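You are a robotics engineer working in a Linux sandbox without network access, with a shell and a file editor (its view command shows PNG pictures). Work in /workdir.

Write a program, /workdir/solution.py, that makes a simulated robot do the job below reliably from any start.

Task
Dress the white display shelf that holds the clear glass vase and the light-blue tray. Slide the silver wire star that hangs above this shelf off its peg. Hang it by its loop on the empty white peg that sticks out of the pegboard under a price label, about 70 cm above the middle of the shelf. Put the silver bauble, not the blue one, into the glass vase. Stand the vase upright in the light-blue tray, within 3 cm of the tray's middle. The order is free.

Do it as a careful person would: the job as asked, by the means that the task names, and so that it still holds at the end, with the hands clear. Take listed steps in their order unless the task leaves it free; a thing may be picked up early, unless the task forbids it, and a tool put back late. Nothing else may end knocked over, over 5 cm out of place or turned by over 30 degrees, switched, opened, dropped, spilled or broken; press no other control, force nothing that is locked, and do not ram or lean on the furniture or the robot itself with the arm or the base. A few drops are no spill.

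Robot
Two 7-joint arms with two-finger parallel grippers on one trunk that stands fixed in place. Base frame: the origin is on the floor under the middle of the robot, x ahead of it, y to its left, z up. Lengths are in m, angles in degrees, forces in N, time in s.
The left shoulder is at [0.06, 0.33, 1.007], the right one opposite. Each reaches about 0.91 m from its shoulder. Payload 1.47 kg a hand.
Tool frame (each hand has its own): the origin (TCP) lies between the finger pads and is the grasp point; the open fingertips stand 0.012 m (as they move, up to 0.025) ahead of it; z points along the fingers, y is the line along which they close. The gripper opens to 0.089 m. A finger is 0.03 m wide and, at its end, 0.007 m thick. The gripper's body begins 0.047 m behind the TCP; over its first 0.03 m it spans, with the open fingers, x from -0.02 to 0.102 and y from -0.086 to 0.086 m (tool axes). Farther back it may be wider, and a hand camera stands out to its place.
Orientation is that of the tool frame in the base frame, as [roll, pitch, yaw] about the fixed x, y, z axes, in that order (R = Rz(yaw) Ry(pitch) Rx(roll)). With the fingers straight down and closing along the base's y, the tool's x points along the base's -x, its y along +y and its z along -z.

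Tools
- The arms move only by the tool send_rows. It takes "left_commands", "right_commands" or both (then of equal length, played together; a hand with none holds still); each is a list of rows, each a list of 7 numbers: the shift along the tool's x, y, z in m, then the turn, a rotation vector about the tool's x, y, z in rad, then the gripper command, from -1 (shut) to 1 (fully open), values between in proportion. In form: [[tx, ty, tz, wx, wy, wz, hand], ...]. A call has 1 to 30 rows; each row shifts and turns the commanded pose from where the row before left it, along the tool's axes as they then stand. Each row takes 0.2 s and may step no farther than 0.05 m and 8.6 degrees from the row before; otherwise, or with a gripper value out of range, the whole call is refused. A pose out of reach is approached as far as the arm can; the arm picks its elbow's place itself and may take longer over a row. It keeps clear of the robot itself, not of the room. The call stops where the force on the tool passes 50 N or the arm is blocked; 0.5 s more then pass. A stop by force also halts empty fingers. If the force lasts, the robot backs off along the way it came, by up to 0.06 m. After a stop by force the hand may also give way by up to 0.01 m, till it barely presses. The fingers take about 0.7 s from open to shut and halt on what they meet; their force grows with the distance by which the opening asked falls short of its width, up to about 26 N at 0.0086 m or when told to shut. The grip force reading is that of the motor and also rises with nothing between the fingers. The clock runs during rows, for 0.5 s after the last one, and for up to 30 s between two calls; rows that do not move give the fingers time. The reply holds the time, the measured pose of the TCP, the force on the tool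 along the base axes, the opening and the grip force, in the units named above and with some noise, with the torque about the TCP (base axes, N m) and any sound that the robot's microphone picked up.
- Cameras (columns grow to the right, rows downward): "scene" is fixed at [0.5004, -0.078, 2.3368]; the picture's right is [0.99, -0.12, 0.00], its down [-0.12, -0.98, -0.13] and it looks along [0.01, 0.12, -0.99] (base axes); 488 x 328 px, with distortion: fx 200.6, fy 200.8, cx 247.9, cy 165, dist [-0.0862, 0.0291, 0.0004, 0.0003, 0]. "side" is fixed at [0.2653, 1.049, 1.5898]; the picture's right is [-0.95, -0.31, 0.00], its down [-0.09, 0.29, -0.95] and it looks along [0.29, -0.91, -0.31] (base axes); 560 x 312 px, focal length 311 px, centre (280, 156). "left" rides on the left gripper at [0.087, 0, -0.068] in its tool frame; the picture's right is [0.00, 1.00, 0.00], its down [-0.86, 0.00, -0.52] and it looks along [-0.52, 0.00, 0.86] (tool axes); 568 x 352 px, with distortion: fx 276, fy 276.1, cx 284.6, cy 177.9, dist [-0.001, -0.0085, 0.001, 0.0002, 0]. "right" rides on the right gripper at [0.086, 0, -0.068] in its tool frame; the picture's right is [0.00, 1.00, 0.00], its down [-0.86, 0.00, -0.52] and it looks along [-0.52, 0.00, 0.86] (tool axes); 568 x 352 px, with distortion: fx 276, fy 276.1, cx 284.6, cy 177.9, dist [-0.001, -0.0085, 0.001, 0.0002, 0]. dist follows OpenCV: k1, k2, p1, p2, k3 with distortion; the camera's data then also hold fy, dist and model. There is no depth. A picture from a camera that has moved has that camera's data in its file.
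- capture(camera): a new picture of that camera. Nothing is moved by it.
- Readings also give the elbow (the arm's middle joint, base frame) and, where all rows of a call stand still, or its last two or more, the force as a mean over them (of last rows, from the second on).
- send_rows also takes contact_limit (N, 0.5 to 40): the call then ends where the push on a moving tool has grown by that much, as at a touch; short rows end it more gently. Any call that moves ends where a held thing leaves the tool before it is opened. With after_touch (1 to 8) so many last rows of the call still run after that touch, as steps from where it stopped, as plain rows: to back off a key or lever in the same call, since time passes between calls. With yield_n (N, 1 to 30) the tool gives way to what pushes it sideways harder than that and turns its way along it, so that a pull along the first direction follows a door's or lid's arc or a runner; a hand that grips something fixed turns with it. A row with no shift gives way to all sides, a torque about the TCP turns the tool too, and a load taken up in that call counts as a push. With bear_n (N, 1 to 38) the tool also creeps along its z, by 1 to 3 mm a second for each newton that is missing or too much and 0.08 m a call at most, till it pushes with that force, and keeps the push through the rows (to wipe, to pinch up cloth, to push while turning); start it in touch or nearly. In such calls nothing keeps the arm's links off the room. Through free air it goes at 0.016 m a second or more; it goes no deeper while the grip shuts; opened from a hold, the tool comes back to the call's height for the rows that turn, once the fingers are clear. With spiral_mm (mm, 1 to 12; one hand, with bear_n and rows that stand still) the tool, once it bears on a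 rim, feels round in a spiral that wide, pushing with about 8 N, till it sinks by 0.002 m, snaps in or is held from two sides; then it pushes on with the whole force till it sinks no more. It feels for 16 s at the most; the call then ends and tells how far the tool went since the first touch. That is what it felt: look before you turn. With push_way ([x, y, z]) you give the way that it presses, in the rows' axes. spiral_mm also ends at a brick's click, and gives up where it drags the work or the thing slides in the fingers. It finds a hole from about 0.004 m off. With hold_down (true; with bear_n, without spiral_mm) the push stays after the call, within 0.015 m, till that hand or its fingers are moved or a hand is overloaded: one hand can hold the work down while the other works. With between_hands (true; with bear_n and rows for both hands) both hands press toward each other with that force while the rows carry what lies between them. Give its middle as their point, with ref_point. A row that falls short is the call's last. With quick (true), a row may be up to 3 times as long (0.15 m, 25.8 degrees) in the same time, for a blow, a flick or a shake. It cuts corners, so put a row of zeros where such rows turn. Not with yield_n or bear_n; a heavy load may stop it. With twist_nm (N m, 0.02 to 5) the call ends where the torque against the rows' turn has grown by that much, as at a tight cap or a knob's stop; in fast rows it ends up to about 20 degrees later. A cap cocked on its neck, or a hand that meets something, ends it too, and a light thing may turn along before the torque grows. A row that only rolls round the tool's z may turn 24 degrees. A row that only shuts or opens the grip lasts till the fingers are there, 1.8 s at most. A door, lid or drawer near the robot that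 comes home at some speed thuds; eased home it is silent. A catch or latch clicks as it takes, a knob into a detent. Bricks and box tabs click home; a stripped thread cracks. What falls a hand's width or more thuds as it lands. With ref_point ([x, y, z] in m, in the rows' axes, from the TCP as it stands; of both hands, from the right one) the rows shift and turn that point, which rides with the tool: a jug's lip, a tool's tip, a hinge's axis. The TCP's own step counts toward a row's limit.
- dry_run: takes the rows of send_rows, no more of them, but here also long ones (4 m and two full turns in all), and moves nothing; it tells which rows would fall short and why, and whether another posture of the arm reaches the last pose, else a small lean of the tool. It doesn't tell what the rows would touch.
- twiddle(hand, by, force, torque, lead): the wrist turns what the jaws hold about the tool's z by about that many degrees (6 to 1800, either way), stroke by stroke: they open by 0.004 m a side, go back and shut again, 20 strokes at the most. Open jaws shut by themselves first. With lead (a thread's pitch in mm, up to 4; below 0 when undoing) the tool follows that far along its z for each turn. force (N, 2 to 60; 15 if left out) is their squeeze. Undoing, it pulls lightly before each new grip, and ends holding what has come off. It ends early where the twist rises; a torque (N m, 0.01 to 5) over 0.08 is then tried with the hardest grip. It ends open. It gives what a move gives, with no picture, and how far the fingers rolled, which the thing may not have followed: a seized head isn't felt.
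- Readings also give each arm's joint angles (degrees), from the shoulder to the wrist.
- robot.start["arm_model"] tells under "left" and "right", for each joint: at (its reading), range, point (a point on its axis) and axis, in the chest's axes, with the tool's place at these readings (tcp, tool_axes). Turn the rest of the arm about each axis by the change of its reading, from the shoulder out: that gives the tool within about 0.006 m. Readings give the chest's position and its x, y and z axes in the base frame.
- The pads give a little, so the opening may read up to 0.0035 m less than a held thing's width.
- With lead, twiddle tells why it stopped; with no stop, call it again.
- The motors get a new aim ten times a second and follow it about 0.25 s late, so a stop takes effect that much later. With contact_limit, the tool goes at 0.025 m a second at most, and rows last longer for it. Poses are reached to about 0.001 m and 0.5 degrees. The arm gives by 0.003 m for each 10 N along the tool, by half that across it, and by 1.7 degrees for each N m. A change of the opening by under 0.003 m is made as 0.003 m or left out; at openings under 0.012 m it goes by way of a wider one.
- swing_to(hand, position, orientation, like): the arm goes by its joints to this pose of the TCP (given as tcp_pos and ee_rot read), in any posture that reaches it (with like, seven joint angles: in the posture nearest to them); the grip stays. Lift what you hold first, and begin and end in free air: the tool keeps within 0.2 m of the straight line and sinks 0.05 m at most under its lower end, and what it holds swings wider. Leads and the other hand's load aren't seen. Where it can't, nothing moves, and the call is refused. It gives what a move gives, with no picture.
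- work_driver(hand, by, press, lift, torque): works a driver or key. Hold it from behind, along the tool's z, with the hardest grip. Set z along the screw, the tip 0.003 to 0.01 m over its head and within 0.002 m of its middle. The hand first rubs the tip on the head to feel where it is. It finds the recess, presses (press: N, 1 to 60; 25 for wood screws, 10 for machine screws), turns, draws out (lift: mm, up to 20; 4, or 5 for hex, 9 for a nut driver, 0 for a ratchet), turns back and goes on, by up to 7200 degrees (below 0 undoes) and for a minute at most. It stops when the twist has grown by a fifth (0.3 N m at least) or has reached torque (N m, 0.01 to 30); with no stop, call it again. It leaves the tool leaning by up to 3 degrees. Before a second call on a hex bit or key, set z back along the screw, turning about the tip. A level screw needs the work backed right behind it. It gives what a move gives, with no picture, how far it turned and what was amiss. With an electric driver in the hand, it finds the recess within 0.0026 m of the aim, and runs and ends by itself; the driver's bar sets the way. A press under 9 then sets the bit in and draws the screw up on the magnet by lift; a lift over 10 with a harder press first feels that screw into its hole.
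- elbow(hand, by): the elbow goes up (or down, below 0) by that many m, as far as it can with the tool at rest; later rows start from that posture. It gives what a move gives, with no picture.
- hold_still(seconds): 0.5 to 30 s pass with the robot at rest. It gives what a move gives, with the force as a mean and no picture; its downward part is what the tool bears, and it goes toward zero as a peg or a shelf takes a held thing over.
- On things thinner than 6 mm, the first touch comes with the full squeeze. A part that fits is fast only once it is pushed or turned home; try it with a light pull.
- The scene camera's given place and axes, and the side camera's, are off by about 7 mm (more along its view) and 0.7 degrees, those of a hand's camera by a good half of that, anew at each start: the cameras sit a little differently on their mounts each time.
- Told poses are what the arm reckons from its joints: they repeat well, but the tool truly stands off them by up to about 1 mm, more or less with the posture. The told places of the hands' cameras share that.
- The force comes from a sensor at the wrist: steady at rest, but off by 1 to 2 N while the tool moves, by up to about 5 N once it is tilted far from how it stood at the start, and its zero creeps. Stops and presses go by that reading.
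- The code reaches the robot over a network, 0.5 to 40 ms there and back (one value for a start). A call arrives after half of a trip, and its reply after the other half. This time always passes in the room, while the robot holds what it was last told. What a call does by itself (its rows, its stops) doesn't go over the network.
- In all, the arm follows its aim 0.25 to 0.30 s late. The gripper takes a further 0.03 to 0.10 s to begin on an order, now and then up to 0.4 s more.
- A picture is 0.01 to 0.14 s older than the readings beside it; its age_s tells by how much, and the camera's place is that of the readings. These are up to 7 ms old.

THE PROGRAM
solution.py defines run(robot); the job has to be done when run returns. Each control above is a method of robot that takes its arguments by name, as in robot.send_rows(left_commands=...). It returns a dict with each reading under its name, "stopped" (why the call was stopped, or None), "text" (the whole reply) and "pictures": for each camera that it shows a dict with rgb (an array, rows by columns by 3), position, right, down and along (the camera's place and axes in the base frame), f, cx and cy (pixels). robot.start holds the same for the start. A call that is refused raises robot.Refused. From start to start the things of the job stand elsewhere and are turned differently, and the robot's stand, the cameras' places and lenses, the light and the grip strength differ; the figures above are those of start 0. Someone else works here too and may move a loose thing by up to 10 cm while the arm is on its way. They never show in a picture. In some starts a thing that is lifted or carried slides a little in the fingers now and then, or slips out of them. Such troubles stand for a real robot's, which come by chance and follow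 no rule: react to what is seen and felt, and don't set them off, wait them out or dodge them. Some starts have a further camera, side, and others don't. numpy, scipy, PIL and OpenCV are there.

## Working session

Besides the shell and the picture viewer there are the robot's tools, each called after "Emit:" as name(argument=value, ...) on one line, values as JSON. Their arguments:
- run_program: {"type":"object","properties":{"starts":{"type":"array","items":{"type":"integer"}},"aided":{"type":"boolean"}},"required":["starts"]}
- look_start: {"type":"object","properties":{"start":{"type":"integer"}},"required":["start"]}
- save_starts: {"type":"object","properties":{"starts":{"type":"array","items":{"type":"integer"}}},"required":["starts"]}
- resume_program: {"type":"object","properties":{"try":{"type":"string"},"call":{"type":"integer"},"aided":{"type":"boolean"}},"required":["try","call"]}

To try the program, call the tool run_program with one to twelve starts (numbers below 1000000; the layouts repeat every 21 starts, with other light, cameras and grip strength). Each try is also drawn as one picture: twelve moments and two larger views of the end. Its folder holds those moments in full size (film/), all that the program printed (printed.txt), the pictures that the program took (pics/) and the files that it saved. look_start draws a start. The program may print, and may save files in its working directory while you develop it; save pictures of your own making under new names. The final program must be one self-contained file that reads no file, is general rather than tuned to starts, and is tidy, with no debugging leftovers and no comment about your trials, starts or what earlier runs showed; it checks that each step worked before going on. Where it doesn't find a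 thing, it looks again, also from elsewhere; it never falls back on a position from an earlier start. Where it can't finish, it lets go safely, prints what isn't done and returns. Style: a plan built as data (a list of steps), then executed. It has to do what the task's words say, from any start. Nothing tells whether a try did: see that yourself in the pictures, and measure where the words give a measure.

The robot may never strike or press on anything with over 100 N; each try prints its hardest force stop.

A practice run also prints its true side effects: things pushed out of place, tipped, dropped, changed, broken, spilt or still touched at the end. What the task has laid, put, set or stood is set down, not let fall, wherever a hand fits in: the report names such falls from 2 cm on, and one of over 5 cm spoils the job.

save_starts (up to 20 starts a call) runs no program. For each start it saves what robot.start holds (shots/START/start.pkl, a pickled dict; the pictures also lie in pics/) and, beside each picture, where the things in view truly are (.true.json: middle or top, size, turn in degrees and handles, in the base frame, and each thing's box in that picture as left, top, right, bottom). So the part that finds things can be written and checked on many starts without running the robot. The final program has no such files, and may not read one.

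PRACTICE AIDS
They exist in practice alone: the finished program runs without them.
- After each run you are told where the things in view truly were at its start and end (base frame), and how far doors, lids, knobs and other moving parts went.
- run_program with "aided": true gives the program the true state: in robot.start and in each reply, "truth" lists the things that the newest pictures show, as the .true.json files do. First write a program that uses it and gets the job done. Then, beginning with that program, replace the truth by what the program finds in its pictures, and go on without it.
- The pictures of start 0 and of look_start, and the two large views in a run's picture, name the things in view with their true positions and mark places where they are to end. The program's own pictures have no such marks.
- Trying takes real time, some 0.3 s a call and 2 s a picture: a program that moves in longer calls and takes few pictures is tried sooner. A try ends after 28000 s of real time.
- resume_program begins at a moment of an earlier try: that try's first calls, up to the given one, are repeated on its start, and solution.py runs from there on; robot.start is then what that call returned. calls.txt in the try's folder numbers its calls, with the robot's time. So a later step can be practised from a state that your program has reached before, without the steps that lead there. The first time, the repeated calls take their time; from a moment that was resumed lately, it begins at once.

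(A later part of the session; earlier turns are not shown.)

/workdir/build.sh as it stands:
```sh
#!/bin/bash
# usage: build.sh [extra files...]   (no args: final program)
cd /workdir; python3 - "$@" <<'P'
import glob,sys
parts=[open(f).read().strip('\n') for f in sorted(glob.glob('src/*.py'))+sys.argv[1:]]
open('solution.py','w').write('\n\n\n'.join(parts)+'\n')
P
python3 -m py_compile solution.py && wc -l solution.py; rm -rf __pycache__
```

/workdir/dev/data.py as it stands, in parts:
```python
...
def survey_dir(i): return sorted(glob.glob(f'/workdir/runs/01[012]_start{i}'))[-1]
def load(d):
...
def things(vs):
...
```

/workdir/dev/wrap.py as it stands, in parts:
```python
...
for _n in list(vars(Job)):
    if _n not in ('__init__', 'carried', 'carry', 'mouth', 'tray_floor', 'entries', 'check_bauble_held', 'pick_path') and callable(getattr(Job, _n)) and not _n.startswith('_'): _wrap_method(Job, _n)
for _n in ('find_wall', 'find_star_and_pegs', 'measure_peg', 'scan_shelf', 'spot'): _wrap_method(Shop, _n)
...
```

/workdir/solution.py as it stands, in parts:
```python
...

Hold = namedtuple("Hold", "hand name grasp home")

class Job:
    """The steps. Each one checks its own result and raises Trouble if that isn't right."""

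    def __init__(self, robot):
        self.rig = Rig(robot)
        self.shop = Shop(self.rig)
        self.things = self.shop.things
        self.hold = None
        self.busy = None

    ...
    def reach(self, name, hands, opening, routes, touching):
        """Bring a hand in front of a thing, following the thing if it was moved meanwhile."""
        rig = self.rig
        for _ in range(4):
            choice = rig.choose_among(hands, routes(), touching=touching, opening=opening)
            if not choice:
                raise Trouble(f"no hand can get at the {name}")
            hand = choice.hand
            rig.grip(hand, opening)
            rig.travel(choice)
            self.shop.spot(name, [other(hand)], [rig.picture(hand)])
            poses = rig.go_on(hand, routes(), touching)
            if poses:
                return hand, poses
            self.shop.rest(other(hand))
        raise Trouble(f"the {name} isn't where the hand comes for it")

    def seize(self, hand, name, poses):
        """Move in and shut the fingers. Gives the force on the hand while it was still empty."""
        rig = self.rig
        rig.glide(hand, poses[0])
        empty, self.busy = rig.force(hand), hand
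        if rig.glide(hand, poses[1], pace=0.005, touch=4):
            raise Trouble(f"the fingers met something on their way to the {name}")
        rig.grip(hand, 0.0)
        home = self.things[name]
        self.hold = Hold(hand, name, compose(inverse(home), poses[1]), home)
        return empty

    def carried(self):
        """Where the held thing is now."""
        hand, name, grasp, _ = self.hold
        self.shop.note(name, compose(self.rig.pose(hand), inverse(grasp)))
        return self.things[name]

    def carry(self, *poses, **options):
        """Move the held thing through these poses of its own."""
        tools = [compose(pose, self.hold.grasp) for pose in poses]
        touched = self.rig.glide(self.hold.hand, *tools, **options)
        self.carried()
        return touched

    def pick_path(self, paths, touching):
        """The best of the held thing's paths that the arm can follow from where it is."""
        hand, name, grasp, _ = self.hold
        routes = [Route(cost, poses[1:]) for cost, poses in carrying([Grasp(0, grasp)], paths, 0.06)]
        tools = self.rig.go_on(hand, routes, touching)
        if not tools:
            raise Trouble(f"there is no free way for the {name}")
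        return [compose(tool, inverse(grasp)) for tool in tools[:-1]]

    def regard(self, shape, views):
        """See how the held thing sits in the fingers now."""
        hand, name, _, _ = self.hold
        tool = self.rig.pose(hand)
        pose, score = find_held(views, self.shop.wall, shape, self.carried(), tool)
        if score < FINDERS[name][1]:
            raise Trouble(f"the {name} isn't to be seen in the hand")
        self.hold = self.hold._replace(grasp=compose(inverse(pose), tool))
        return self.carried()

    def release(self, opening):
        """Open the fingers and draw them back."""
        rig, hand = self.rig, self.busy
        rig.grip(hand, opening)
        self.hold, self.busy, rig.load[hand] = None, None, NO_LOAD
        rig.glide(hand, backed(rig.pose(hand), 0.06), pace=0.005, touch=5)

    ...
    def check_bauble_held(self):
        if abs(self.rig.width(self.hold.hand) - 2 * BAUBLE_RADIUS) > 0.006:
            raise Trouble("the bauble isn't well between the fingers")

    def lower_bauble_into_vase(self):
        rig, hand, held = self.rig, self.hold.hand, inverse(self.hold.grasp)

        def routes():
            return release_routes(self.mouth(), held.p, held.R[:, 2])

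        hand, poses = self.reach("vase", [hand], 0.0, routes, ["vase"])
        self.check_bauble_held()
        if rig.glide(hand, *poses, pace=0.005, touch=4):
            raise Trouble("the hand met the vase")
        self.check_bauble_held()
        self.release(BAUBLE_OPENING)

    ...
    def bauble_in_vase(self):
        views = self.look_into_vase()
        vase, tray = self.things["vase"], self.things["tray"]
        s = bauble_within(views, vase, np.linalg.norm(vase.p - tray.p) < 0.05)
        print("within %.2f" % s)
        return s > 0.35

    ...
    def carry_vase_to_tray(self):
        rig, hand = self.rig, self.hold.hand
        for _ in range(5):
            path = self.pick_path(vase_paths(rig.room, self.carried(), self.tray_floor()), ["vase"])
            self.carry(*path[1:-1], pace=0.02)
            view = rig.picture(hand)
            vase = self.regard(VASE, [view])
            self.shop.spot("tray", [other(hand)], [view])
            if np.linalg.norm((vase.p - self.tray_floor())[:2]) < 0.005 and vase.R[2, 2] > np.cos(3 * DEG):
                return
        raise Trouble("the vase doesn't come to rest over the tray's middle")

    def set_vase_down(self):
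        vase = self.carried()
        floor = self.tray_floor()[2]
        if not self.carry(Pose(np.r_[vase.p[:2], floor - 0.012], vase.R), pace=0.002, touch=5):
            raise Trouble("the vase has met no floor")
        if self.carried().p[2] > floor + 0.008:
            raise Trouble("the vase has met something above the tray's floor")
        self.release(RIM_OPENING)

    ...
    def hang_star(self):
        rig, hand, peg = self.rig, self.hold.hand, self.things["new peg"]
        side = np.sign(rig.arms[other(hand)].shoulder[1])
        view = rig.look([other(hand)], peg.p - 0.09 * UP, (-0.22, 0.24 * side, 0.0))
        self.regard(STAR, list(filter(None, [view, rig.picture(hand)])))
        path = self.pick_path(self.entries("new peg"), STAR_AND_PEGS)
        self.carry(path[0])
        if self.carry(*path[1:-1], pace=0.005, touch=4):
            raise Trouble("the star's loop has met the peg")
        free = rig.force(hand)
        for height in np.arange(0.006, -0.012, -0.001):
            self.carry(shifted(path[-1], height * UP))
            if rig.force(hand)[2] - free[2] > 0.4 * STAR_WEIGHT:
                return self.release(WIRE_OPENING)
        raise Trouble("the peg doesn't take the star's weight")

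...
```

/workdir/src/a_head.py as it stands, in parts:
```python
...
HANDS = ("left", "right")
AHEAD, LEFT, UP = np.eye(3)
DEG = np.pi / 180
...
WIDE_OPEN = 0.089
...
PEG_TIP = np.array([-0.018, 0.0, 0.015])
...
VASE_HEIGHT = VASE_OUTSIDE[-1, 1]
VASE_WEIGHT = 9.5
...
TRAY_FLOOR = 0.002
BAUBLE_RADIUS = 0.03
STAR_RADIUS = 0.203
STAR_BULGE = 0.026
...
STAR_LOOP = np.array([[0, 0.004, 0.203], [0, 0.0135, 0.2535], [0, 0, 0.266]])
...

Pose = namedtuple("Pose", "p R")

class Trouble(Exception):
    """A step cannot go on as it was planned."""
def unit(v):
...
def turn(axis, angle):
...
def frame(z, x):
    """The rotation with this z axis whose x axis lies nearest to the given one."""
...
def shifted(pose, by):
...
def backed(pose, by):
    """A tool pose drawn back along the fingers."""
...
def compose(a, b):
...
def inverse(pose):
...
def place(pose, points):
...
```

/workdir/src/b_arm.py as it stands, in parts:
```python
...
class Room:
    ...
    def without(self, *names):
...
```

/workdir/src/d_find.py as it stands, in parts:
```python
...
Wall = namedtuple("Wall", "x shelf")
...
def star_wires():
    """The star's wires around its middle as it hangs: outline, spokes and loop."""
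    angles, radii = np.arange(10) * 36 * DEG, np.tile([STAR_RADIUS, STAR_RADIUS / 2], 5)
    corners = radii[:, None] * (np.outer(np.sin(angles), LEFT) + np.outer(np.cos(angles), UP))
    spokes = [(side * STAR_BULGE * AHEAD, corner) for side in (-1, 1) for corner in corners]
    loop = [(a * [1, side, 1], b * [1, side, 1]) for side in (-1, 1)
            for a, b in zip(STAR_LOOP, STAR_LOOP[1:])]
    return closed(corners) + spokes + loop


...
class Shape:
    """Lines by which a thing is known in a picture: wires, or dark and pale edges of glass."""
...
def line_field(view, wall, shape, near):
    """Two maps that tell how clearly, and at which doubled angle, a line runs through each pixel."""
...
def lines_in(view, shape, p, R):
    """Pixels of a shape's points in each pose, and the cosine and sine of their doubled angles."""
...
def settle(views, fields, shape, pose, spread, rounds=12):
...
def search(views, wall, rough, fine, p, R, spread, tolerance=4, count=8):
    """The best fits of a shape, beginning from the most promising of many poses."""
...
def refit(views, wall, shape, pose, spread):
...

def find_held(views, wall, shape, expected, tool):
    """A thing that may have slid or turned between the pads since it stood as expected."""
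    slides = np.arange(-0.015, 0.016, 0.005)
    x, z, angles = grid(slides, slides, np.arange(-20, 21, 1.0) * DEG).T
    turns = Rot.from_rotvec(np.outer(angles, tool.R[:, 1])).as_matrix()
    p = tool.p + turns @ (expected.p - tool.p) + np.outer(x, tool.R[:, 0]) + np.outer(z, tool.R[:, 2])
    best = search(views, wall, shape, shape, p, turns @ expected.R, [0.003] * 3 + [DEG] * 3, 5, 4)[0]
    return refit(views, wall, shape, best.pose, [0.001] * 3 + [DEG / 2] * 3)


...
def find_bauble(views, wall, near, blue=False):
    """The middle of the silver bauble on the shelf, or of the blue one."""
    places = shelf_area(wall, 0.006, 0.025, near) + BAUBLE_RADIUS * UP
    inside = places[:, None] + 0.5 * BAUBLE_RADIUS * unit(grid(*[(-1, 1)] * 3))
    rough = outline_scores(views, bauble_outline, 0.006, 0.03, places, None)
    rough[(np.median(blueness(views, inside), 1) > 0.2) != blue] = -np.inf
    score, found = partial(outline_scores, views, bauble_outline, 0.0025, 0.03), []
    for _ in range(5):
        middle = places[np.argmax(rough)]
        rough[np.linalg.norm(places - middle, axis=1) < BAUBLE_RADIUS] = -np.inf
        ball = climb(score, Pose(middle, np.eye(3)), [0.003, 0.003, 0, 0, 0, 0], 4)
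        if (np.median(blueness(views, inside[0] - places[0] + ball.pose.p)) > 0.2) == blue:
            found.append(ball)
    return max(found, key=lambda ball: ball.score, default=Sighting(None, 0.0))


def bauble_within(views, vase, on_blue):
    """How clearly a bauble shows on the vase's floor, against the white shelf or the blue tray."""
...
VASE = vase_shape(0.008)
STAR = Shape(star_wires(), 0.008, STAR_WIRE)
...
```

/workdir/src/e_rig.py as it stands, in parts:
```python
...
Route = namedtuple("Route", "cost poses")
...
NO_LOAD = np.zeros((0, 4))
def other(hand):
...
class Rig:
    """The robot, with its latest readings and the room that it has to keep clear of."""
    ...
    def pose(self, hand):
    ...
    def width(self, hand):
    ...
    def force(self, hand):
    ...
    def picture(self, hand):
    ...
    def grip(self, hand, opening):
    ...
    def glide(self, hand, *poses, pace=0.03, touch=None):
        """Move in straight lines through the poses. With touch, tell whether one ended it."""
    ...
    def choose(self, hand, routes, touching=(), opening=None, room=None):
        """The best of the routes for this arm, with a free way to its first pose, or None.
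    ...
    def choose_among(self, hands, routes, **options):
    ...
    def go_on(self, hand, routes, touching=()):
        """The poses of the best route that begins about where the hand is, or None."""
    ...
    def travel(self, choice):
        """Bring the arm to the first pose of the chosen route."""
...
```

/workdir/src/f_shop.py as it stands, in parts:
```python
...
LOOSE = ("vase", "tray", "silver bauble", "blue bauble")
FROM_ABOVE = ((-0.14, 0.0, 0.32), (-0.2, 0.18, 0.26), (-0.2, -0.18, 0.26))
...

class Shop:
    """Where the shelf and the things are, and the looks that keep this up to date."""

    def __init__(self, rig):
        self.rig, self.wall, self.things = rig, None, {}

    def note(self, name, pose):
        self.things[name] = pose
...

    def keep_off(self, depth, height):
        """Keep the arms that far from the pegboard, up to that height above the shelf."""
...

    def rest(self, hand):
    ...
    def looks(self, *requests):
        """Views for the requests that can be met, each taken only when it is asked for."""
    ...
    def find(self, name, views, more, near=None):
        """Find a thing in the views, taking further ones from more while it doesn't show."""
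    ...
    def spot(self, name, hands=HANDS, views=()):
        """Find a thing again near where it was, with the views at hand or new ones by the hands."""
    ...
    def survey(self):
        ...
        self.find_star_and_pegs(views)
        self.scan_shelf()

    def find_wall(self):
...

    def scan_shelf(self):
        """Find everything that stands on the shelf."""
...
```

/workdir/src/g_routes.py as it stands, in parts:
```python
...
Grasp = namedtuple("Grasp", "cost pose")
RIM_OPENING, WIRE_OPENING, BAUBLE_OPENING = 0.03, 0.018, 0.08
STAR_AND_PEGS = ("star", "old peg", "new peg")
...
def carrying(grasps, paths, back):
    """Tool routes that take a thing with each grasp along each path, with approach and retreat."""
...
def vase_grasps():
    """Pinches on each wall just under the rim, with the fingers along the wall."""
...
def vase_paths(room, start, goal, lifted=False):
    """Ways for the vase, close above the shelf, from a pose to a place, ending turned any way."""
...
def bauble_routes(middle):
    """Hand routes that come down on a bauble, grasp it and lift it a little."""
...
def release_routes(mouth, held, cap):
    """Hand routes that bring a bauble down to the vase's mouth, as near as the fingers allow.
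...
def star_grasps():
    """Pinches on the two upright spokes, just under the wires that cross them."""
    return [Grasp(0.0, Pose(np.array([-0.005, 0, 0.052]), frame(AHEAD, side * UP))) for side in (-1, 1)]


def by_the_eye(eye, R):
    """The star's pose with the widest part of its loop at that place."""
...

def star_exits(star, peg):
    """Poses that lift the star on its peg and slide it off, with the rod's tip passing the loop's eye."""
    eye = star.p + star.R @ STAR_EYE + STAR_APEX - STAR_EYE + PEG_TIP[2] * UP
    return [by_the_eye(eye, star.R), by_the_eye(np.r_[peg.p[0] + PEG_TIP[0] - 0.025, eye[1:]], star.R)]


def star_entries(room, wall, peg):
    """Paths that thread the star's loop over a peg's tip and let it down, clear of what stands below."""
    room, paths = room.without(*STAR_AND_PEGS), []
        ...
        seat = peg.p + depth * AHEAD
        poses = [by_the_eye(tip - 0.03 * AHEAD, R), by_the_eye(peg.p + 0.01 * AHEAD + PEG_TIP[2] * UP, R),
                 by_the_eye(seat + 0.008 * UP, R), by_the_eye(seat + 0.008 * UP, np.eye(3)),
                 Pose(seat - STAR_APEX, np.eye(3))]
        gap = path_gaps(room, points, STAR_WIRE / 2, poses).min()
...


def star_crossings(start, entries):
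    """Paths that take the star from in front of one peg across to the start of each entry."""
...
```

```bash
cd /workdir; cat > dev/u14.py <<'E'
exec(open('/workdir/dev/data.py').read())
D=[]
for i in range(21):
    vs,m,b=load(survey_dir(i)); T=things(vs); wall=Wall(b[0],0.76); c=np.array(T['wire star']['centre'])-0.0515*UP
    for v in vs:
        if v.hand=='left' and v.tag in('wall','star'):
            f=line_field(v,wall,STAR,c); s=settle([v],[f],STAR,Pose(c,turn(AHEAD,0.9*DEG)),[0.001]*3+[0,0,0],5)
            D.append((v.eye-s.pose.p,v.R,v.f,v.centre,f.astype(np.float16)))
    del vs
class V: pass
def score(segs):
    sh=Shape(segs,0.003,0.004); t=0
    for e,R,f,c,F in D:
        v=V(); v.eye=e; v.R=R; v.f=f; v.centre=c
        uv,co,si=lines_in(v,sh,np.zeros((1,3)),np.eye(3)[None]); u=np.clip(uv[0,:,0],0,F.shape[1]-1.001); w=np.clip(uv[0,:,1],0,F.shape[0]-1.001)
        ok=(u==uv[0,:,0])&(w==uv[0,:,1]); u0=u.astype(int); w0=w.astype(int); a=(u-u0)[:,None]; b=(w-w0)[:,None]
        S=F[w0,u0]*(1-a)*(1-b)+F[w0,u0+1]*a*(1-b)+F[w0+1,u0]*(1-a)*b+F[w0+1,u0+1]*a*b
        t+=((S[:,0]*co[0]+S[:,1]*si[0])*ok).mean()
    return t/len(D)
ang,rad=np.arange(10)*36*DEG,np.tile([STAR_RADIUS,STAR_RADIUS/2],5)
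P=np.vstack([rad[:,None]*(np.outer(np.sin(ang),LEFT)+np.outer(np.cos(ang),UP))@turn(AHEAD,0.9*DEG).T,[-STAR_BULGE*AHEAD,STAR_BULGE*AHEAD],STAR_LOOP[0],STAR_LOOP[1],STAR_LOOP[2],STAR_LOOP[1]*[1,-1,1],STAR_LOOP[0]*[1,-1,1]])
E_=[(k,(k+1)%10) for k in range(10)]+[(h,k) for h in (10,11) for k in range(10)]+[(12,13),(13,14),(14,15),(15,16)]
for rnd in range(3):
    for k in range(len(P)):
        es=[e for e in E_ if k in e]
        for ax in range(3):
            ds=np.arange(-3,4)*(0.0015,0.0008,0.0004)[rnd]; sc=[]
            for d in ds:
                Q=P.copy(); Q[k,ax]+=d; sc.append(score([(Q[a],Q[b]) for a,b in es]))
            P[k,ax]+=ds[np.argmax(sc)]
    print(rnd,score([(P[a],P[b]) for a,b in E_]),flush=True)
print((P*1000).round(1)); print('r',np.hypot(P[:10,1],P[:10,2]).round(4),'ang',np.degrees(np.arctan2(P[:10,1],P[:10,2])).round(1))
print([round(score([(P[a],P[b])]),2) for a,b in E_])
E
python3 dev/u14.py
```

```text
0 0.7332271034443233
1 0.7377032672575972
2 0.7410371474057305
[[   0.    -3.2  201.5]
 [  -0.4   57.6   82.6]
 [   0.   191.    65.4]
 [   0.    97.   -29.8]
 [  -0.4  121.9 -161.5]
 [   0.     1.6 -101.1]
 [   0.  -116.3 -166.1]
 [   0.4  -96.   -32.9]
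 [   0.4 -193.6   58.5]
 [  -0.4  -60.9   82. ]
 [ -28.6   -0.4    0. ]
 [  29.     0.     0. ]
 [   0.     2.9  203.8]
 [  -0.4   12.7  251.6]
 [  -3.9   -2.8  261.1]
 [   0.4  -14.6  251.2]
 [   0.    -4.   202.1]]
r [0.2015 0.1007 0.2018 0.1015 0.2024 0.1011 0.2028 0.1015 0.2023 0.1021] ang [  -0.9   34.9   71.1  107.1  143.   179.1 -145.  -108.9  -73.2  -36.6]
[np.float64(0.85), np.float64(0.79), np.float64(0.88), np.float64(0.85), np.float64(0.85), np.float64(0.99), np.float64(1.05), np.float64(0.88), np.float64(0.86), np.float64(0.91), np.float64(0.52), np.float64(0.57), np.float64(0.57), np.float64(0.53), np.float64(0.66), np.float64(0.82), np.float64(0.67), np.float64(0.62), np.float64(0.57), np.float64(0.61), np.float64(0.84), np.float64(0.82), np.float64(0.74), np.float64(0.55), np.float64(0.75), np.float64(0.8), np.float64(0.81), np.float64(0.65), np.float64(0.81), np.float64(0.75), np.float64(0.58), np.float64(0.19), np.float64(0.22), np.float64(0.58)]
```

```bash
cd /workdir; python3 - <<'E'
import re
s=open('src/a_head.py').read()
a=s.index('STAR_RADIUS ='); b=s.index('Pose = namedtuple')
s=s[:a]+'''STAR_RADIUS = 0.202
STAR_BULGE = 0.029
STAR_LEAN = 0.9 * DEG
STAR_WIRE = 0.004
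STAR_LOOP = np.array([[0, 0.004, 0.203], [0, 0.0135, 0.252], [0, 0, 0.265]])
STAR_WEIGHT = 1.7

# From the star's middle: where a peg lies in the loop, and where it passes through most freely.
STAR_APEX, STAR_EYE = 0.2605 * UP, 0.246 * UP

# How far from its last place a thing is looked for at first.
MOVED = 0.13

'''+s[b:]
open('src/a_head.py','w').write(s)

s=open('src/d_find.py').read()
s=s.replace("angles, radii = np.arange(10) * 36 * DEG, np.tile","angles, radii = np.arange(10) * 36 * DEG - STAR_LEAN, np.tile")
s=s.replace('''def find_held(views, wall, shape, expected, tool):
    """A thing that may have slid or turned between the pads since it stood as expected."""''','''def find_held(views, wall, shape, expected, tool, free):
    """A thing that may have slid or turned between the pads since it stood as expected.

    Free tells which of its three shifts and three turns are in doubt.
    """''')
s=s.replace('''    best = search(views, wall, shape, shape, p, turns @ expected.R, [0.003] * 3 + [DEG] * 3, 5, 4)[0]
    return refit(views, wall, shape, best.pose, [0.001] * 3 + [DEG / 2] * 3)''','''    spread = np.repeat([0.003, DEG], 3) * free
    best = search(views, wall, shape, shape, p, turns @ expected.R, spread, 5, 4)[0]
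    return refit(views, wall, shape, best.pose, spread / 3)''')
open('src/d_find.py','w').write(s)

s=open('src/g_routes.py').read()
s=s.replace('''    return [Grasp(0.0, Pose(np.array([-0.005, 0, 0.052]), frame(AHEAD, side * UP))) for side in (-1, 1)]
''','''    spoke = turn(AHEAD, STAR_LEAN) @ UP
    return [Grasp(0.0, Pose(0.052 * spoke - 0.005 * AHEAD, frame(AHEAD, side * spoke))) for side in (-1, 1)]
''')
a=s.index('def star_exits('); b=s.index('def star_entries(')
s=s[:a]+'''def star_exits(star, peg):
    """Poses that lift the star on a peg and slide it off, with the peg's tip passing the loop's eye."""
    eye, tip = place(star, STAR_EYE), peg.p + PEG_TIP
    R = star.R if np.abs(star.R[0, 2]) > np.sin(3 * DEG) else np.eye(3)
    return [by_the_eye(np.r_[x, eye[1], tip[2]], R) for x in (eye[0], tip[0] - 0.025)]


'''+s[b:]
s=s.replace('''by_the_eye(peg.p + 0.01 * AHEAD + PEG_TIP[2] * UP, R),
                 by_the_eye(seat + 0.008 * UP, R), by_the_eye(seat + 0.008 * UP, np.eye(3)),
''','''by_the_eye(np.r_[peg.p[:2], tip[2]], R),
                 by_the_eye(seat + 0.004 * UP, R), by_the_eye(seat, np.eye(3)),
''')
s=s.replace("    R = star.R if np.abs(star.R[0, 2]) > np.sin(3 * DEG) else np.eye(3)\n    return [by_the_eye(np.r_[x, eye[1], tip[2]], R)","    return [by_the_eye(np.r_[x, eye[1], tip[2]], star.R)")
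open('src/g_routes.py','w').write(s)

s=open('src/f_shop.py').read()
s=s.replace('''        self.scan_shelf()
''','''        self.scan_shelf(LOOSE)
''')
a=s.index('    def scan_shelf(')
s=s[:a]+'''    def scan_shelf(self, names):
        """Look along the whole shelf for these things. Only the blue bauble may stay unseen."""
        (x, z), middle = self.wall, self.things["new peg"].p[1]
        self.keep_off(0.33, 0.3)
        views = list(self.looks(
            (["left"], (x - 0.16, middle + 0.28, z), (-0.24, 0.1, 0.3)),
            *[(["right"], (x - 0.16, middle + y, z + 0.1), (-0.1, 0.0, 0.42), AHEAD)
              for y in (0.03, -0.2, -0.4)]))
        more = self.looks(*[(HANDS, (x - 0.16, middle + y, z + 0.05), offset)
                            for offset in FROM_ABOVE[:2] for y in (0.35, 0.1, -0.15, -0.4)])
        for name, spare in zip(names, itertools.tee(more, len(names))):
            try:
                self.find(name, views, spare)
            except Trouble:
                self.forget(name)
        self.rig.room = self.rig.room.without("unseen")
'''
s=s.replace('''    def keep_off(''','''    def forget(self, name):
        self.things.pop(name, None)
        self.rig.room = self.rig.room.without(name)

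    def keep_off(''')
s=s.replace("Look along the whole shelf for these things. Only the blue bauble may stay unseen.","Look along the whole shelf for these things, and forget those that aren't on it.")
s=s.replace('''class Shop:''','''class Things(dict):
    """The poses of the things that have been found, by name."""

    def __missing__(self, name):
        raise Trouble(f"the {name} hasn't been found")


class Shop:''').replace("rig, None, {}","rig, None, Things()")
open('src/f_shop.py','w').write(s)
E
cat > src/h_job.py <<'E'
# ---------------------------------------------------------------- the steps of the job

Hold = namedtuple("Hold", "hand name grasp home")
OPENINGS = {"vase": RIM_OPENING, "star": WIRE_OPENING, "silver bauble": BAUBLE_OPENING}


class Job:
    """The steps. Each one checks its own result and raises Trouble if that isn't right."""

    def __init__(self, robot):
        self.rig = Rig(robot)
        self.shop = Shop(self.rig)
        self.things = self.shop.things
        self.hold = None
        self.unsure = False

    # Taking and carrying.

    def clear_hands(self):
        for hand in HANDS:
            self.shop.rest(hand)
            if self.rig.asked[hand] < WIDE_OPEN:
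                self.rig.grip(hand, WIDE_OPEN)

    def get_ready(self):
        """Take the hands out of the way, and look at the shelf again if there has been trouble."""
        if self.unsure:
            self.shop.scan_shelf(LOOSE)
            self.unsure = False
        self.clear_hands()

    def reach(self, name, hands, opening, routes, touching):
        """Bring a hand in front of a thing, following the thing if it was moved meanwhile."""
        rig = self.rig
        for _ in range(4):
            choice = rig.choose_among(hands, routes(), touching=touching, opening=opening)
            if not choice:
                raise Trouble(f"no hand can get at the {name}")
            hand = choice.hand
            if opening is not None:
                rig.grip(hand, opening)
            rig.travel(choice)
            self.shop.spot(name, [other(hand)], [rig.picture(hand)])
            poses = rig.go_on(hand, routes(), touching)
            if poses:
                return hand, poses
            self.shop.rest(other(hand))
        raise Trouble(f"the {name} isn't where the hand comes for it")

    def seize(self, name, hands, routes, touching):
        """Move in and shut the fingers. Gives the force on the hand while it was still empty."""
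        rig = self.rig
        hand, (before, grasp, *_) = self.reach(name, hands, OPENINGS[name], routes, touching)
        rig.glide(hand, before)
        empty = rig.force(hand)
        if rig.glide(hand, grasp, pace=0.005, touch=4):
            rig.glide(hand, before, pace=0.01)
            raise Trouble(f"the fingers met something on their way to the {name}")
        rig.grip(hand, 0.0)
        home = self.things[name]
        self.hold = Hold(hand, name, compose(inverse(home), grasp), home)
        if not self.holding():
            raise Trouble(f"the fingers have shut without the {name}")
        return empty

    def holding(self):
        return bool(self.hold) and self.rig.width(self.hold.hand) > 0.001

    def weigh(self, empty, weight):
        """Make sure that the lifted thing hangs on the hand."""
        hand, name, _, home = self.hold
        if empty[2] - self.rig.force(hand)[2] < weight / 2:
            self.carry(home, pace=0.003, touch=4)
            self.release()
            raise Trouble(f"the {name} hasn't come up with the hand")

    def carried(self):
        """Where the held thing is now."""
        hand, name, grasp, _ = self.hold
        self.shop.note(name, compose(self.rig.pose(hand), inverse(grasp)))
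        return self.things[name]

    def carry(self, *poses, **options):
        """Move the held thing through these poses of its own."""
        hand, name, grasp, _ = self.hold
        touched = self.rig.glide(hand, *[compose(pose, grasp) for pose in poses], **options)
        self.carried()
        if not self.holding():
            raise Trouble(f"the {name} has slipped out of the fingers")
        return touched

    def pick_path(self, paths, touching):
        """The best of the held thing's paths that the arm can follow from where it is."""
        hand, name, grasp, _ = self.hold
        routes = [Route(cost, poses[1:]) for cost, poses in carrying([Grasp(0, grasp)], paths, 0.06)]
        tools = self.rig.go_on(hand, routes, touching)
        if not tools:
            raise Trouble(f"there is no free way for the {name}")
        return [compose(tool, inverse(grasp)) for tool in tools[:-1]]

    def regard(self, shape, views, free):
        """See how the held thing sits in the fingers now, from the first view that shows it."""
        hand, name, _, _ = self.hold
        tool, expected = self.rig.pose(hand), self.carried()
        for view in views:
            pose, score = find_held([view], self.shop.wall, shape, expected, tool, free)
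            if score > 0.25:
                self.hold = self.hold._replace(grasp=compose(inverse(pose), tool))
                return self.carried()
        raise Trouble(f"the {name} isn't to be seen in the hand")

    def release(self):
        """Open the fingers and draw them back."""
        rig, (hand, name, _, _) = self.rig, self.hold
        rig.grip(hand, OPENINGS[name])
        self.hold, rig.load[hand] = None, NO_LOAD
        rig.glide(hand, backed(rig.pose(hand), 0.06), pace=0.005, touch=5)

    # The bauble.

    def mouth(self):
        return self.things["vase"].p + VASE_HEIGHT * UP

    def take_bauble(self):
        rig, name = self.rig, "silver bauble"
        releases = release_routes(self.mouth(), 0.006 * UP, None)
        hands = [hand for hand in HANDS if rig.choose(hand, releases, ["vase"], BAUBLE_OPENING)]
        self.seize(name, hands, lambda: bauble_routes(self.things[name].p), [name])
        hand, _, grasp, home = self.hold
        if abs(rig.width(hand) - 2 * BAUBLE_RADIUS) > 0.004:
            self.release()
            raise Trouble("the bauble isn't well between the fingers")
        self.carry(shifted(home, 0.04 * UP), pace=0.01)
        rig.load[hand] = np.array([[*inverse(grasp).p, BAUBLE_RADIUS + 0.002]])
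        self.shop.forget(name)

    def let_bauble_into_vase(self):
        hand, held = self.hold.hand, inverse(self.hold.grasp)
        _, poses = self.reach("vase", [hand], None,
                              lambda: release_routes(self.mouth(), held.p, held.R[:, 2]), ["vase"])
        if self.rig.glide(hand, *poses, pace=0.005, touch=4):
            self.rig.glide(hand, poses[0], pace=0.01)
            raise Trouble("the hand met the vase")
        if not self.holding():
            raise Trouble("the bauble has slipped out of the fingers")
        self.release()

    def put_bauble_back(self):
        hand, _, grasp, home = self.hold
        tool = compose(home, grasp)
        choice = self.rig.choose(hand, [Route(0.0, [shifted(tool, 0.04 * UP)])])
        if not choice:
            raise Trouble("there is no free way back for the bauble")
        self.rig.travel(choice)
        self.put_down()

    def look_into_vase(self):
        target = self.things["vase"].p + 0.12 * UP
        views = list(self.shop.looks(*[(HANDS, target, (-0.12, y, 0.33)) for y in (0.07, -0.07)]))
        self.shop.spot("vase", HANDS, views)
        return views

    def bauble_in_vase(self):
        views = self.look_into_vase()
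        vase, tray = self.things["vase"], self.things["tray"]
        s = bauble_within(views, vase, np.linalg.norm(vase.p - tray.p) < 0.05)
        print("within %.2f" % s)
        return s > 0.3

    # The vase.

    def tray_floor(self):
        return self.things["tray"].p + TRAY_FLOOR * UP

    def take_vase(self):
        def routes():
            paths = vase_paths(self.rig.room, self.things["vase"], self.tray_floor())
            return carrying(vase_grasps(), paths, 0.06)

        empty = self.seize("vase", HANDS, routes, ["vase"])
        self.carry(shifted(self.hold.home, 0.015 * UP), pace=0.005)
        self.weigh(empty, VASE_WEIGHT)

    def carry_vase(self, goal):
        """Bring the vase, upright, to just above a place."""
        path = self.pick_path(vase_paths(self.rig.room, self.carried(), goal), ["vase"])
        self.carry(*path[1:-1], pace=0.02)

    def carry_vase_to_tray(self):
        rig, hand = self.rig, self.hold.hand
        for _ in range(5):
            self.carry_vase(self.tray_floor())
            view = rig.picture(hand)
            more = self.shop.looks(*[([other(hand)], self.carried().p + 0.1 * UP, offset)
                                     for offset in FROM_ABOVE])
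            vase = self.regard(VASE, itertools.chain([view], more), np.ones(6))
            self.shop.spot("tray", [other(hand)], [view])
            if np.linalg.norm((vase.p - self.tray_floor())[:2]) < 0.005 and vase.R[2, 2] > np.cos(3 * DEG):
                return
        raise Trouble("the vase doesn't come to rest over the tray's middle")

    def set_vase_down(self):
        vase, floor = self.carried(), self.tray_floor()[2]
        if not self.carry(Pose(np.r_[vase.p[:2], floor - 0.015], vase.R), pace=0.002, touch=5):
            raise Trouble("the vase has met no floor")
        if self.carried().p[2] > floor + 0.008:
            raise Trouble("the vase has met something above the tray's floor")
        self.release()

    def put_vase_back(self):
        self.carry_vase(self.hold.home.p)
        self.put_down()

    def vase_in_tray(self):
        tray = self.shop.spot("tray", HANDS, self.look_into_vase())
        return np.linalg.norm((self.things["vase"].p - tray.p)[:2]) < 0.02

    # The star.

    def entries(self, peg):
        return star_entries(self.rig.room, self.shop.wall, self.things[peg])

    def peg_at(self, star):
        """The peg that is nearest to the star's loop."""
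        loop = place(star, STAR_EYE)
        return min((self.things[name] for name in STAR_AND_PEGS[1:]), key=lambda peg: abs(peg.p - loop)[1])

    def take_star(self):
        def routes():
            star = self.things["star"]
            lifted, free = star_exits(star, self.peg_at(star))
            paths = [Route(cost, [star, lifted, *poses])
                     for cost, poses in star_crossings(free, self.entries("new peg"))]
            return carrying(star_grasps(), paths, 0.07)

        empty = self.seize("star", HANDS, routes, STAR_AND_PEGS)
        self.carry(shifted(self.hold.home, 0.012 * UP), pace=0.004)
        self.weigh(empty, STAR_WEIGHT)

    def regard_star(self):
        hand = other(self.hold.hand)
        side = np.sign(self.rig.arms[hand].shoulder[1])
        target = place(self.carried(), 0.08 * UP)
        views = self.shop.looks(*[([hand], target, (-0.24, 0.27 * side, z), UP) for z in (0.08, 0.2, -0.05)])
        self.regard(STAR, views, [1, 0, 1, 0, 1, 0])

    def slide_star_off(self):
        """Free the star from the peg that it is on or at, if any."""
        for _ in range(3):
            star = self.carried()
            peg, eye = self.peg_at(star), place(star, STAR_EYE)
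            if abs(eye - peg.p)[1] > 0.05 or eye[0] < peg.p[0] + PEG_TIP[0] - 0.015:
                return
            if self.carry(*star_exits(star, peg), pace=0.005, touch=4):
                self.carry(shifted(self.carried(), 0.006 * unit(star.p - self.carried().p)))
                self.regard_star()
        raise Trouble("the star keeps catching on the peg")

    def hang_star(self, peg="new peg"):
        rig, hand = self.rig, self.hold.hand
        self.shop.rest(other(hand))
        path = self.pick_path(star_crossings(self.carried(), self.entries(peg)), STAR_AND_PEGS)
        self.carry(*path[1:4], pace=0.02)
        self.regard_star()
        *way, seat = self.pick_path(self.entries(peg), STAR_AND_PEGS)
        self.carry(way[0])
        if self.carry(*way[1:], pace=0.005, touch=4):
            raise Trouble("the star's loop has met the peg")
        free = rig.force(hand)
        for height in np.arange(0.008, -0.012, -0.001):
            self.carry(shifted(seat, height * UP))
            if rig.force(hand)[2] - free[2] > 0.4 * STAR_WEIGHT:
                return self.release()
        raise Trouble("the peg doesn't take the star's weight")

    def put_star_back(self):
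        self.slide_star_off()
        self.hang_star("old peg")

    def star_on_peg(self):
        star, peg = self.shop.spot("star"), self.things["new peg"]
        off = place(star, STAR_APEX) - peg.p
        return off[0] > 0 and np.linalg.norm(off[1:]) < 0.012

    # After trouble.

    def put_down(self):
        """Lower what the hand holds until it rests on something, and let go of it."""
        tool = self.rig.pose(self.hold.hand)
        lowest = Pose(np.r_[tool.p[:2], self.shop.wall.shelf], tool.R)
        self.rig.glide(self.hold.hand, lowest, pace=0.003, touch=4)
        self.release()

    def recover(self):
        """Take back a hand that has lost its thing. Nothing on the shelf is taken as known."""
        if self.hold and not self.holding():
            self.release()
        self.unsure = not self.hold
E
cat > src/i_plan.py <<'E'
# ---------------------------------------------------------------- the plan

Task = namedtuple("Task", "goal fetch deliver put_back check")
TRIES = 3


def make_plan(job):
    """The star comes last: on its new peg it is in the way of whatever goes into the tray."""
    return [
        Task("put the silver bauble into the vase",
             fetch=[job.get_ready, job.take_bauble],
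             deliver=[job.let_bauble_into_vase],
             put_back=job.put_bauble_back, check=job.bauble_in_vase),
        Task("stand the vase in the middle of the tray",
             fetch=[job.get_ready, job.take_vase],
             deliver=[job.carry_vase_to_tray, job.set_vase_down],
             put_back=job.put_vase_back, check=job.vase_in_tray),
        Task("hang the star on the empty peg",
             fetch=[job.get_ready, job.take_star],
             deliver=[job.slide_star_off, job.hang_star],
             put_back=job.put_star_back, check=job.star_on_peg),
    ]


def succeeds(*steps):
    """Run steps until one has trouble. A last step that is a check decides the result."""
    try:
        return [step() for step in steps][-1] not in (False,)
    except Trouble as trouble:
        print(f"Trouble: {trouble}.")
        return False


def carry_out(job, task):
    """Try a task a few times, and leave nothing in the hands."""
    for _ in range(TRIES):
        if succeeds(*([] if job.hold else task.fetch), *task.deliver, task.check):
            return True
        succeeds(job.recover)
    for last_resort in (task.put_back, job.put_down):
        if job.hold:
            succeeds(last_resort)
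    return False


def run(robot):
    job = Job(robot)
    plan = undone = make_plan(job)
    if succeeds(job.shop.survey):
        undone = [task for task in plan if not carry_out(job, task)]
        succeeds(job.clear_hands)
    for task in undone:
        print(f"Not done: {task.goal}.")
E
sed -i "s/'check_bauble_held', 'pick_path'/'holding', 'peg_at', 'pick_path'/" dev/wrap.py; ./build.sh dev/wrap.py
```

```text
1788 solution.py
```

Emit:
run_program(starts=[21,23,24,25])

```text
start 21: the program ran to its end; ended at 376 s after 159 calls; force stops 0; side effects: none; picture: runs/015_start21/film.png
truly, at the start (base frame, m): wire star middle [0.596, 0.384, 1.275], turned -90.0 degrees; picture peg top [0.69, -0.011, 1.458], turned -90.0 degrees; round bauble middle [0.59, 0.142, 0.797], turned 109.0 degrees; vase top [0.557, -0.455, 0.772], turned 169.0 degrees; faceted glass vase middle [0.557, -0.455, 0.904], turned 169.0 degrees; weighing tray floor top [0.599, -0.022, 0.762], turned 7.0 degrees
truly, at the end (base frame, m): wire star middle [0.677, -0.012, 1.245], turned -90.0 degrees; picture peg top [0.69, -0.011, 1.458], turned -90.0 degrees; round bauble middle [0.584, -0.024, 0.811], turned -32.0 degrees; vase top [0.601, -0.021, 0.774], turned 168.0 degrees; faceted glass vase middle [0.601, -0.021, 0.906], turned 168.0 degrees; weighing tray floor top [0.599, -0.022, 0.762], turned 7.0 degrees; small glitter penguin middle [0.624, -0.663, 1.138], turned -60.0 degrees
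within 0.52
Trouble: the vase hasn't come up with the hand.
calls 159 shots 37 clock 376.3 real 493 cpu 77

start 23: the program ran to its end; ended at 319 s after 126 calls; force stops 0; side effects: none; picture: runs/015_start23/film.png
truly, at the start (base frame, m): wire star middle [0.596, 0.484, 1.275], turned -90.0 degrees; picture peg top [0.69, 0.089, 1.458], turned -90.0 degrees; round bauble middle [0.751, 0.205, 0.797], turned -16.0 degrees; vase top [0.705, -0.325, 0.772], turned 46.0 degrees; faceted glass vase middle [0.705, -0.325, 0.904], turned 46.0 degrees; weighing tray floor top [0.654, -0.109, 0.762], turned 92.0 degrees; small glitter penguin middle [0.624, -0.563, 1.138], turned -60.0 degrees
truly, at the end (base frame, m): wire star middle [0.63, 0.089, 1.245], turned -90.0 degrees; picture peg top [0.69, 0.089, 1.458], turned -90.0 degrees; round bauble middle [0.646, -0.085, 0.808], turned 17.0 degrees; vase top [0.653, -0.108, 0.774], turned 46.0 degrees; faceted glass vase middle [0.653, -0.109, 0.906], turned 46.0 degrees; weighing tray floor top [0.654, -0.109, 0.762], turned 92.0 degrees; small glitter penguin middle [0.624, -0.563, 1.138], turned -60.0 degrees; small glitter penguin middle [0.691, -0.714, 1.138], turned -80.0 degrees
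within 0.47
calls 126 shots 30 clock 318.6 real 422 cpu 56

start 24: the program ran to its end; ended at 273 s after 112 calls; force stops 0; side effects: none; picture: runs/015_start24/film.png
truly, at the start (base frame, m): wire star middle [0.596, 0.384, 1.275], turned -90.0 degrees; picture peg top [0.69, -0.011, 1.458], turned -90.0 degrees; round bauble middle [0.682, 0.332, 0.797], turned 168.0 degrees; vase top [0.554, -0.375, 0.772], turned 71.0 degrees; faceted glass vase middle [0.554, -0.375, 0.904], turned 71.0 degrees; weighing tray floor top [0.547, -0.097, 0.762], turned -176.0 degrees
truly, at the end (base frame, m): wire star middle [0.638, -0.011, 1.245], turned -90.0 degrees; picture peg top [0.69, -0.011, 1.458], turned -90.0 degrees; round bauble middle [0.683, 0.333, 0.797], turned 168.0 degrees; vase top [0.547, -0.098, 0.774], turned 71.0 degrees; faceted glass vase middle [0.547, -0.098, 0.906], turned 71.0 degrees; weighing tray floor top [0.547, -0.097, 0.762], turned -177.0 degrees; small glitter penguin middle [0.624, -0.663, 1.138], turned -60.0 degrees
Trouble: no hand can get at the vase.
Trouble: no hand can get at the vase.
Trouble: no hand can get at the vase.
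Not done: put the silver bauble into the vase.
calls 112 shots 24 clock 272.5 real 363 cpu 50

start 25: the program ran to its end; ended at 305 s after 120 calls; force stops 0; side effects: none; picture: runs/015_start25/film.png
truly, at the start (base frame, m): wire star middle [0.496, 0.534, 1.275], turned -90.0 degrees; picture peg top [0.59, 0.139, 1.458], turned -90.0 degrees; round bauble middle [0.622, 0.054, 0.797], turned 144.0 degrees; vase top [0.558, -0.318, 0.772], turned 177.0 degrees; faceted glass vase middle [0.558, -0.318, 0.904], turned 177.0 degrees; weighing tray floor top [0.486, 0.087, 0.762], turned 91.0 degrees; small glitter penguin middle [0.524, -0.513, 1.138], turned -60.0 degrees; small glitter penguin middle [0.591, -0.664, 1.138], turned -80.0 degrees
truly, at the end (base frame, m): wire star middle [0.595, 0.139, 1.245], turned -90.0 degrees; picture peg top [0.59, 0.139, 1.458], turned -90.0 degrees; round bauble middle [0.506, 0.092, 0.81], turned 109.0 degrees; vase top [0.486, 0.085, 0.774], turned -180.0 degrees; faceted glass vase middle [0.486, 0.085, 0.906], turned -180.0 degrees; weighing tray floor top [0.486, 0.087, 0.762], turned 91.0 degrees; small glitter penguin middle [0.524, -0.513, 1.138], turned -60.0 degrees; small glitter penguin middle [0.591, -0.664, 1.138], turned -80.0 degrees; small glitter penguin middle [0.539, -0.84, 1.138], turned -87.0 degrees
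within 0.37
calls 120 shots 29 clock 304.8 real 406 cpu 56
```

```bash
cd /workdir; sed -n '/== take_vase/,/== scan_shelf/p' runs/015_start21/log.txt | cut -c1-230 | head -50; echo ......; sed -n '/== take_bauble/,/== take_vase/p' runs/015_start24/log.txt | cut -c1-200 | head -60
```

```text
== take_vase
== seize vase
== reach vase
   choose ('left', 'right') 3240 ('right', np.float64(0.9)) 1.4s
56 t 149.0 right 1 rows lim None [0.3237, -0.5478, 1.1873] q [-6, -57, -26, 133, -12, 64, -22] F [0.5, -0.2, 0.3] w 0.0295 g 0.1 
57 t 152.2 right 13 rows lim None [0.5699, -0.4685, 1.0986] q [19, -4, -30, 104, -12, 64, -55] F [0.4, -0.5, 0.4] w 0.0295 g 0.0 
58 shot 20 right reach
== spot vase
   find vase [20] [0.5555, -0.4572, 0.76] [0.0, 0.0, -11.1] s0.45 0.4s
59 t 153.8 right 1 rows lim None [0.5711, -0.4705, 1.0988] q [19, -4, -30, 104, -12, 63, -57] F [0.3, -0.2, 0.3] w 0.0295 g 0.0 
60 t 154.9 hold_still [0.21, -0.13, 0.24] [0.3, -0.19, 0.23]
61 t 158.1 right 13 rows lim 4 [0.5853, -0.4832, 1.0413] q [17, 1, -31, 109, -10, 54, -57] F [0.3, -0.4, 0.2] w 0.0295 g 0.0 
62 t 160.3 right 1 rows lim None [0.5852, -0.4832, 1.0409] q [17, 1, -31, 109, -10, 54, -57] F [-0.1, 0.1, 0.1] w 0.0031 g 25.7 
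63 t 161.8 right 4 rows lim None [0.5851, -0.4828, 1.0613] q [17, 0, -31, 107, -10, 57, -58] F [-0.6, 0.9, 2.3] w 0.0031 g 20.9 
== weigh
64 t 162.9 hold_still [0.28, -0.1, 0.18] [-0.59, 0.46, 3.19]
65 t 164.0 right 7 rows lim 4 [0.585, -0.4827, 1.0613] q [17, 0, -30, 107, -10, 57, -58] F [-0.7, -0.1, -0.6] w 0.0031 g 25.2 stopped in row 3 (right hand): the force on the tool changed by as much as was asked; the commanded pose
== release
66 t 165.8 right 1 rows lim None [0.585, -0.4826, 1.0604] q [17, 0, -30, 107, -10, 57, -58] F [0.5, -0.5, 0.1] w 0.0301 g 0.0 
67 t 168.8 right 12 rows lim 5 [0.5707, -0.4699, 1.1173] q [18, -3, -29, 101, -12, 66, -57] F [0.5, 0.0, -0.4] w 0.0301 g 0.1 
   !! weigh the vase hasn't come up with the hand
   !! take_vase the vase hasn't come up with the hand
== recover
== get_ready
== scan_shelf
== take_vase
== seize vase
== reach vase
   choose ('left', 'right') 3240 ('right', np.float64(1.0)) 2.7s
87 t 228.6 right 1 rows lim None [0.3473, -0.5377, 1.1857] q [20, -43, -39, 110, -14, 89, -22] F [0.5, -0.7, 0.3] w 0.0295 g 0.0 
88 t 231.2 right 9 rows lim None [0.5772, -0.4729, 1.0985] q [33, -2, -44, 103, -12, 64, -56] F [0.4, -0.5, 0.2] w 0.0295 g 0.0 
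89 shot 29 right reach
== spot vase
   find vase [29] [0.562, -0.46, 0.76] [0.0, 0.0, -11.2] s0.48 0.6s
90 t 233.2 right 1 rows lim None [0.5773, -0.4727, 1.0983] q [33, -2, -44, 103, -12, 64, -56] F [0.5, -0.5, 0.0] w 0.0295 g 0.0 
91 t 234.4 hold_still [0.1, -0.23, 0.18] [0.44, -0.45, 0.1]
92 t 237.6 right 13 rows lim 4 [0.5913, -0.4858, 1.041] q [31, 3, -45, 108, -8, 54, -59] F [0.7, -0.5, 0.3] w 0.0295 g 0.1 
93 t 238.8 right 1 rows lim None [0.5912, -0.4858, 1.041] q [31, 2, -45, 108, -8, 54, -59] F [-0.5, -0.2, 0.2] w 0.0031 g 26.0 
94 t 240.3 right 4 rows lim None [0.5915, -0.4857, 1.0566] q [31, 2, -45, 105, -8, 57, -59] F [0.7, -0.9, -9.1] w 0.0031 g 25.9 
== weigh
95 t 241.4 hold_still [0.08, -0.07, 0.12] [0.42, -0.54, -9.49]
== carry_vase_to_tray
== carry_vase
96 t 247.7 right 24 rows lim None [0.6272, -0.05, 1.0691] q [50, 30, -27, 66, -4, 80, -21] F [0.3, -0.5, -9.4] w 0.0031 g 25.3 
97 shot 30 right carry_vase_to_tray
== regard
   find held [30] [0.5947, -0.0282, 0.7834] [-1.0, 1.4, -10.5] s0.62 0.3s
== spot tray
   find tray [30] [0.597, -0.0231, 0.76] [-0.0, -0.0, 7.4] s0.68 0.1s
== carry_vase
......
== take_bauble
== seize silver bauble
== reach silver bauble
   choose ['left', 'right'] 240 ('left', np.float64(3.7)) 1.6s
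37 t 104.4 left 1 rows lim None [0.3308, 0.5548, 1.1865] q [-9, -52, -40, 133, 24, 65, -56] F [-0.1, 0.0, 0.3] w 0.0799 g 0.1 
38 t 109.4 left 18 rows lim None [0.6822, 0.4001, 0.8249] q [125, -84, -110, 59, -12, 83, -102] F [-0.2, -0.2, 0.1] w 0.0799 g 0.1 
39 shot 16 left reach
== spot silver bauble
   find silver bauble [16] [0.6823, 0.3325, 0.79] [0.0, 0.0, 0.0] s0.72 0.1s
40 t 110.3 left 1 rows lim None [0.6822, 0.3998, 0.8258] q [125, -84, -110, 59, -12, 82, -102] F [0.0, -0.3, 0.2] w 0.0799 g 0.0 
41 t 111.4 hold_still [-0.08, -0.27, 0.2] [0.43, 0.14, -0.11]
42 t 115.8 left 15 rows lim 4 [0.6828, 0.335, 0.7931] q [125, -85, -112, 70, -12, 71, -101] F [-0.2, -0.2, 0.0] w 0.0799 g 0.0 
43 t 117.3 left 1 rows lim None [0.6829, 0.3351, 0.7932] q [125, -85, -112, 70, -12, 71, -101] F [-0.3, -0.1, 0.1] w 0.0596 g 25.8 
44 t 118.7 left 4 rows lim None [0.6815, 0.338, 0.8319] q [124, -82, -109, 72, -11, 73, -98] F [0.0, -0.1, 0.2] w 0.0596 g 25.7 
== let_bauble_into_vase
== reach vase
   choose ['left'] 240 None 0.3s
   !! reach no hand can get at the vase
   !! let_bauble_into_vase no hand can get at the vase
== recover
== let_bauble_into_vase
== reach vase
   choose ['left'] 240 None 0.4s
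   !! reach no hand can get at the vase
   !! let_bauble_into_vase no hand can get at the vase
== recover
== let_bauble_into_vase
== reach vase
   choose ['left'] 240 None 0.3s
   !! reach no hand can get at the vase
   !! let_bauble_into_vase no hand can get at the vase
== recover
== put_bauble_back
45 t 121.1 left 3 rows lim None [0.683, 0.3371, 0.8334] q [124, -82, -109, 72, -11, 72, -99] F [0.0, -0.2, 0.1] w 0.0596 g 25.9 
== put_down
46 t 124.8 left 25 rows lim 4 [0.6826, 0.3365, 0.7929] q [125, -86, -111, 70, -13, 71, -101] F [0.1, -0.3, 0.7] w 0.0596 g 25.4 stopped in row 16 (left hand): the force on the tool changed by as much 
== release
47 t 125.9 left 1 rows lim None [0.6826, 0.3365, 0.7929] q [125, -86, -111, 70, -13, 71, -101] F [-0.1, -0.2, 0.2] w 0.0799 g 0.1 
48 t 128.9 left 12 rows lim 5 [0.683, 0.3903, 0.8211] q [125, -85, -110, 61, -12, 81, -102] F [0.1, -0.2, 0.4] w 0.0799 g 0.0 
== get_ready
== clear_hands
49 t 135.0 left 25 rows lim None [0.308, 0.5482, 1.1813] q [3, -38, -45, 111, 10, 93, -49] F [-0.3, 0.2, 0.4] w 0.0799 g 0.1 
50 t 135.9 left 1 rows lim None [0.3083, 0.5482, 1.1812] q [3, -38, -45, 110, 10, 93, -50] F [-0.1, 0.1, 0.1] w 0.0888 g 0.1 
== take_vase
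```

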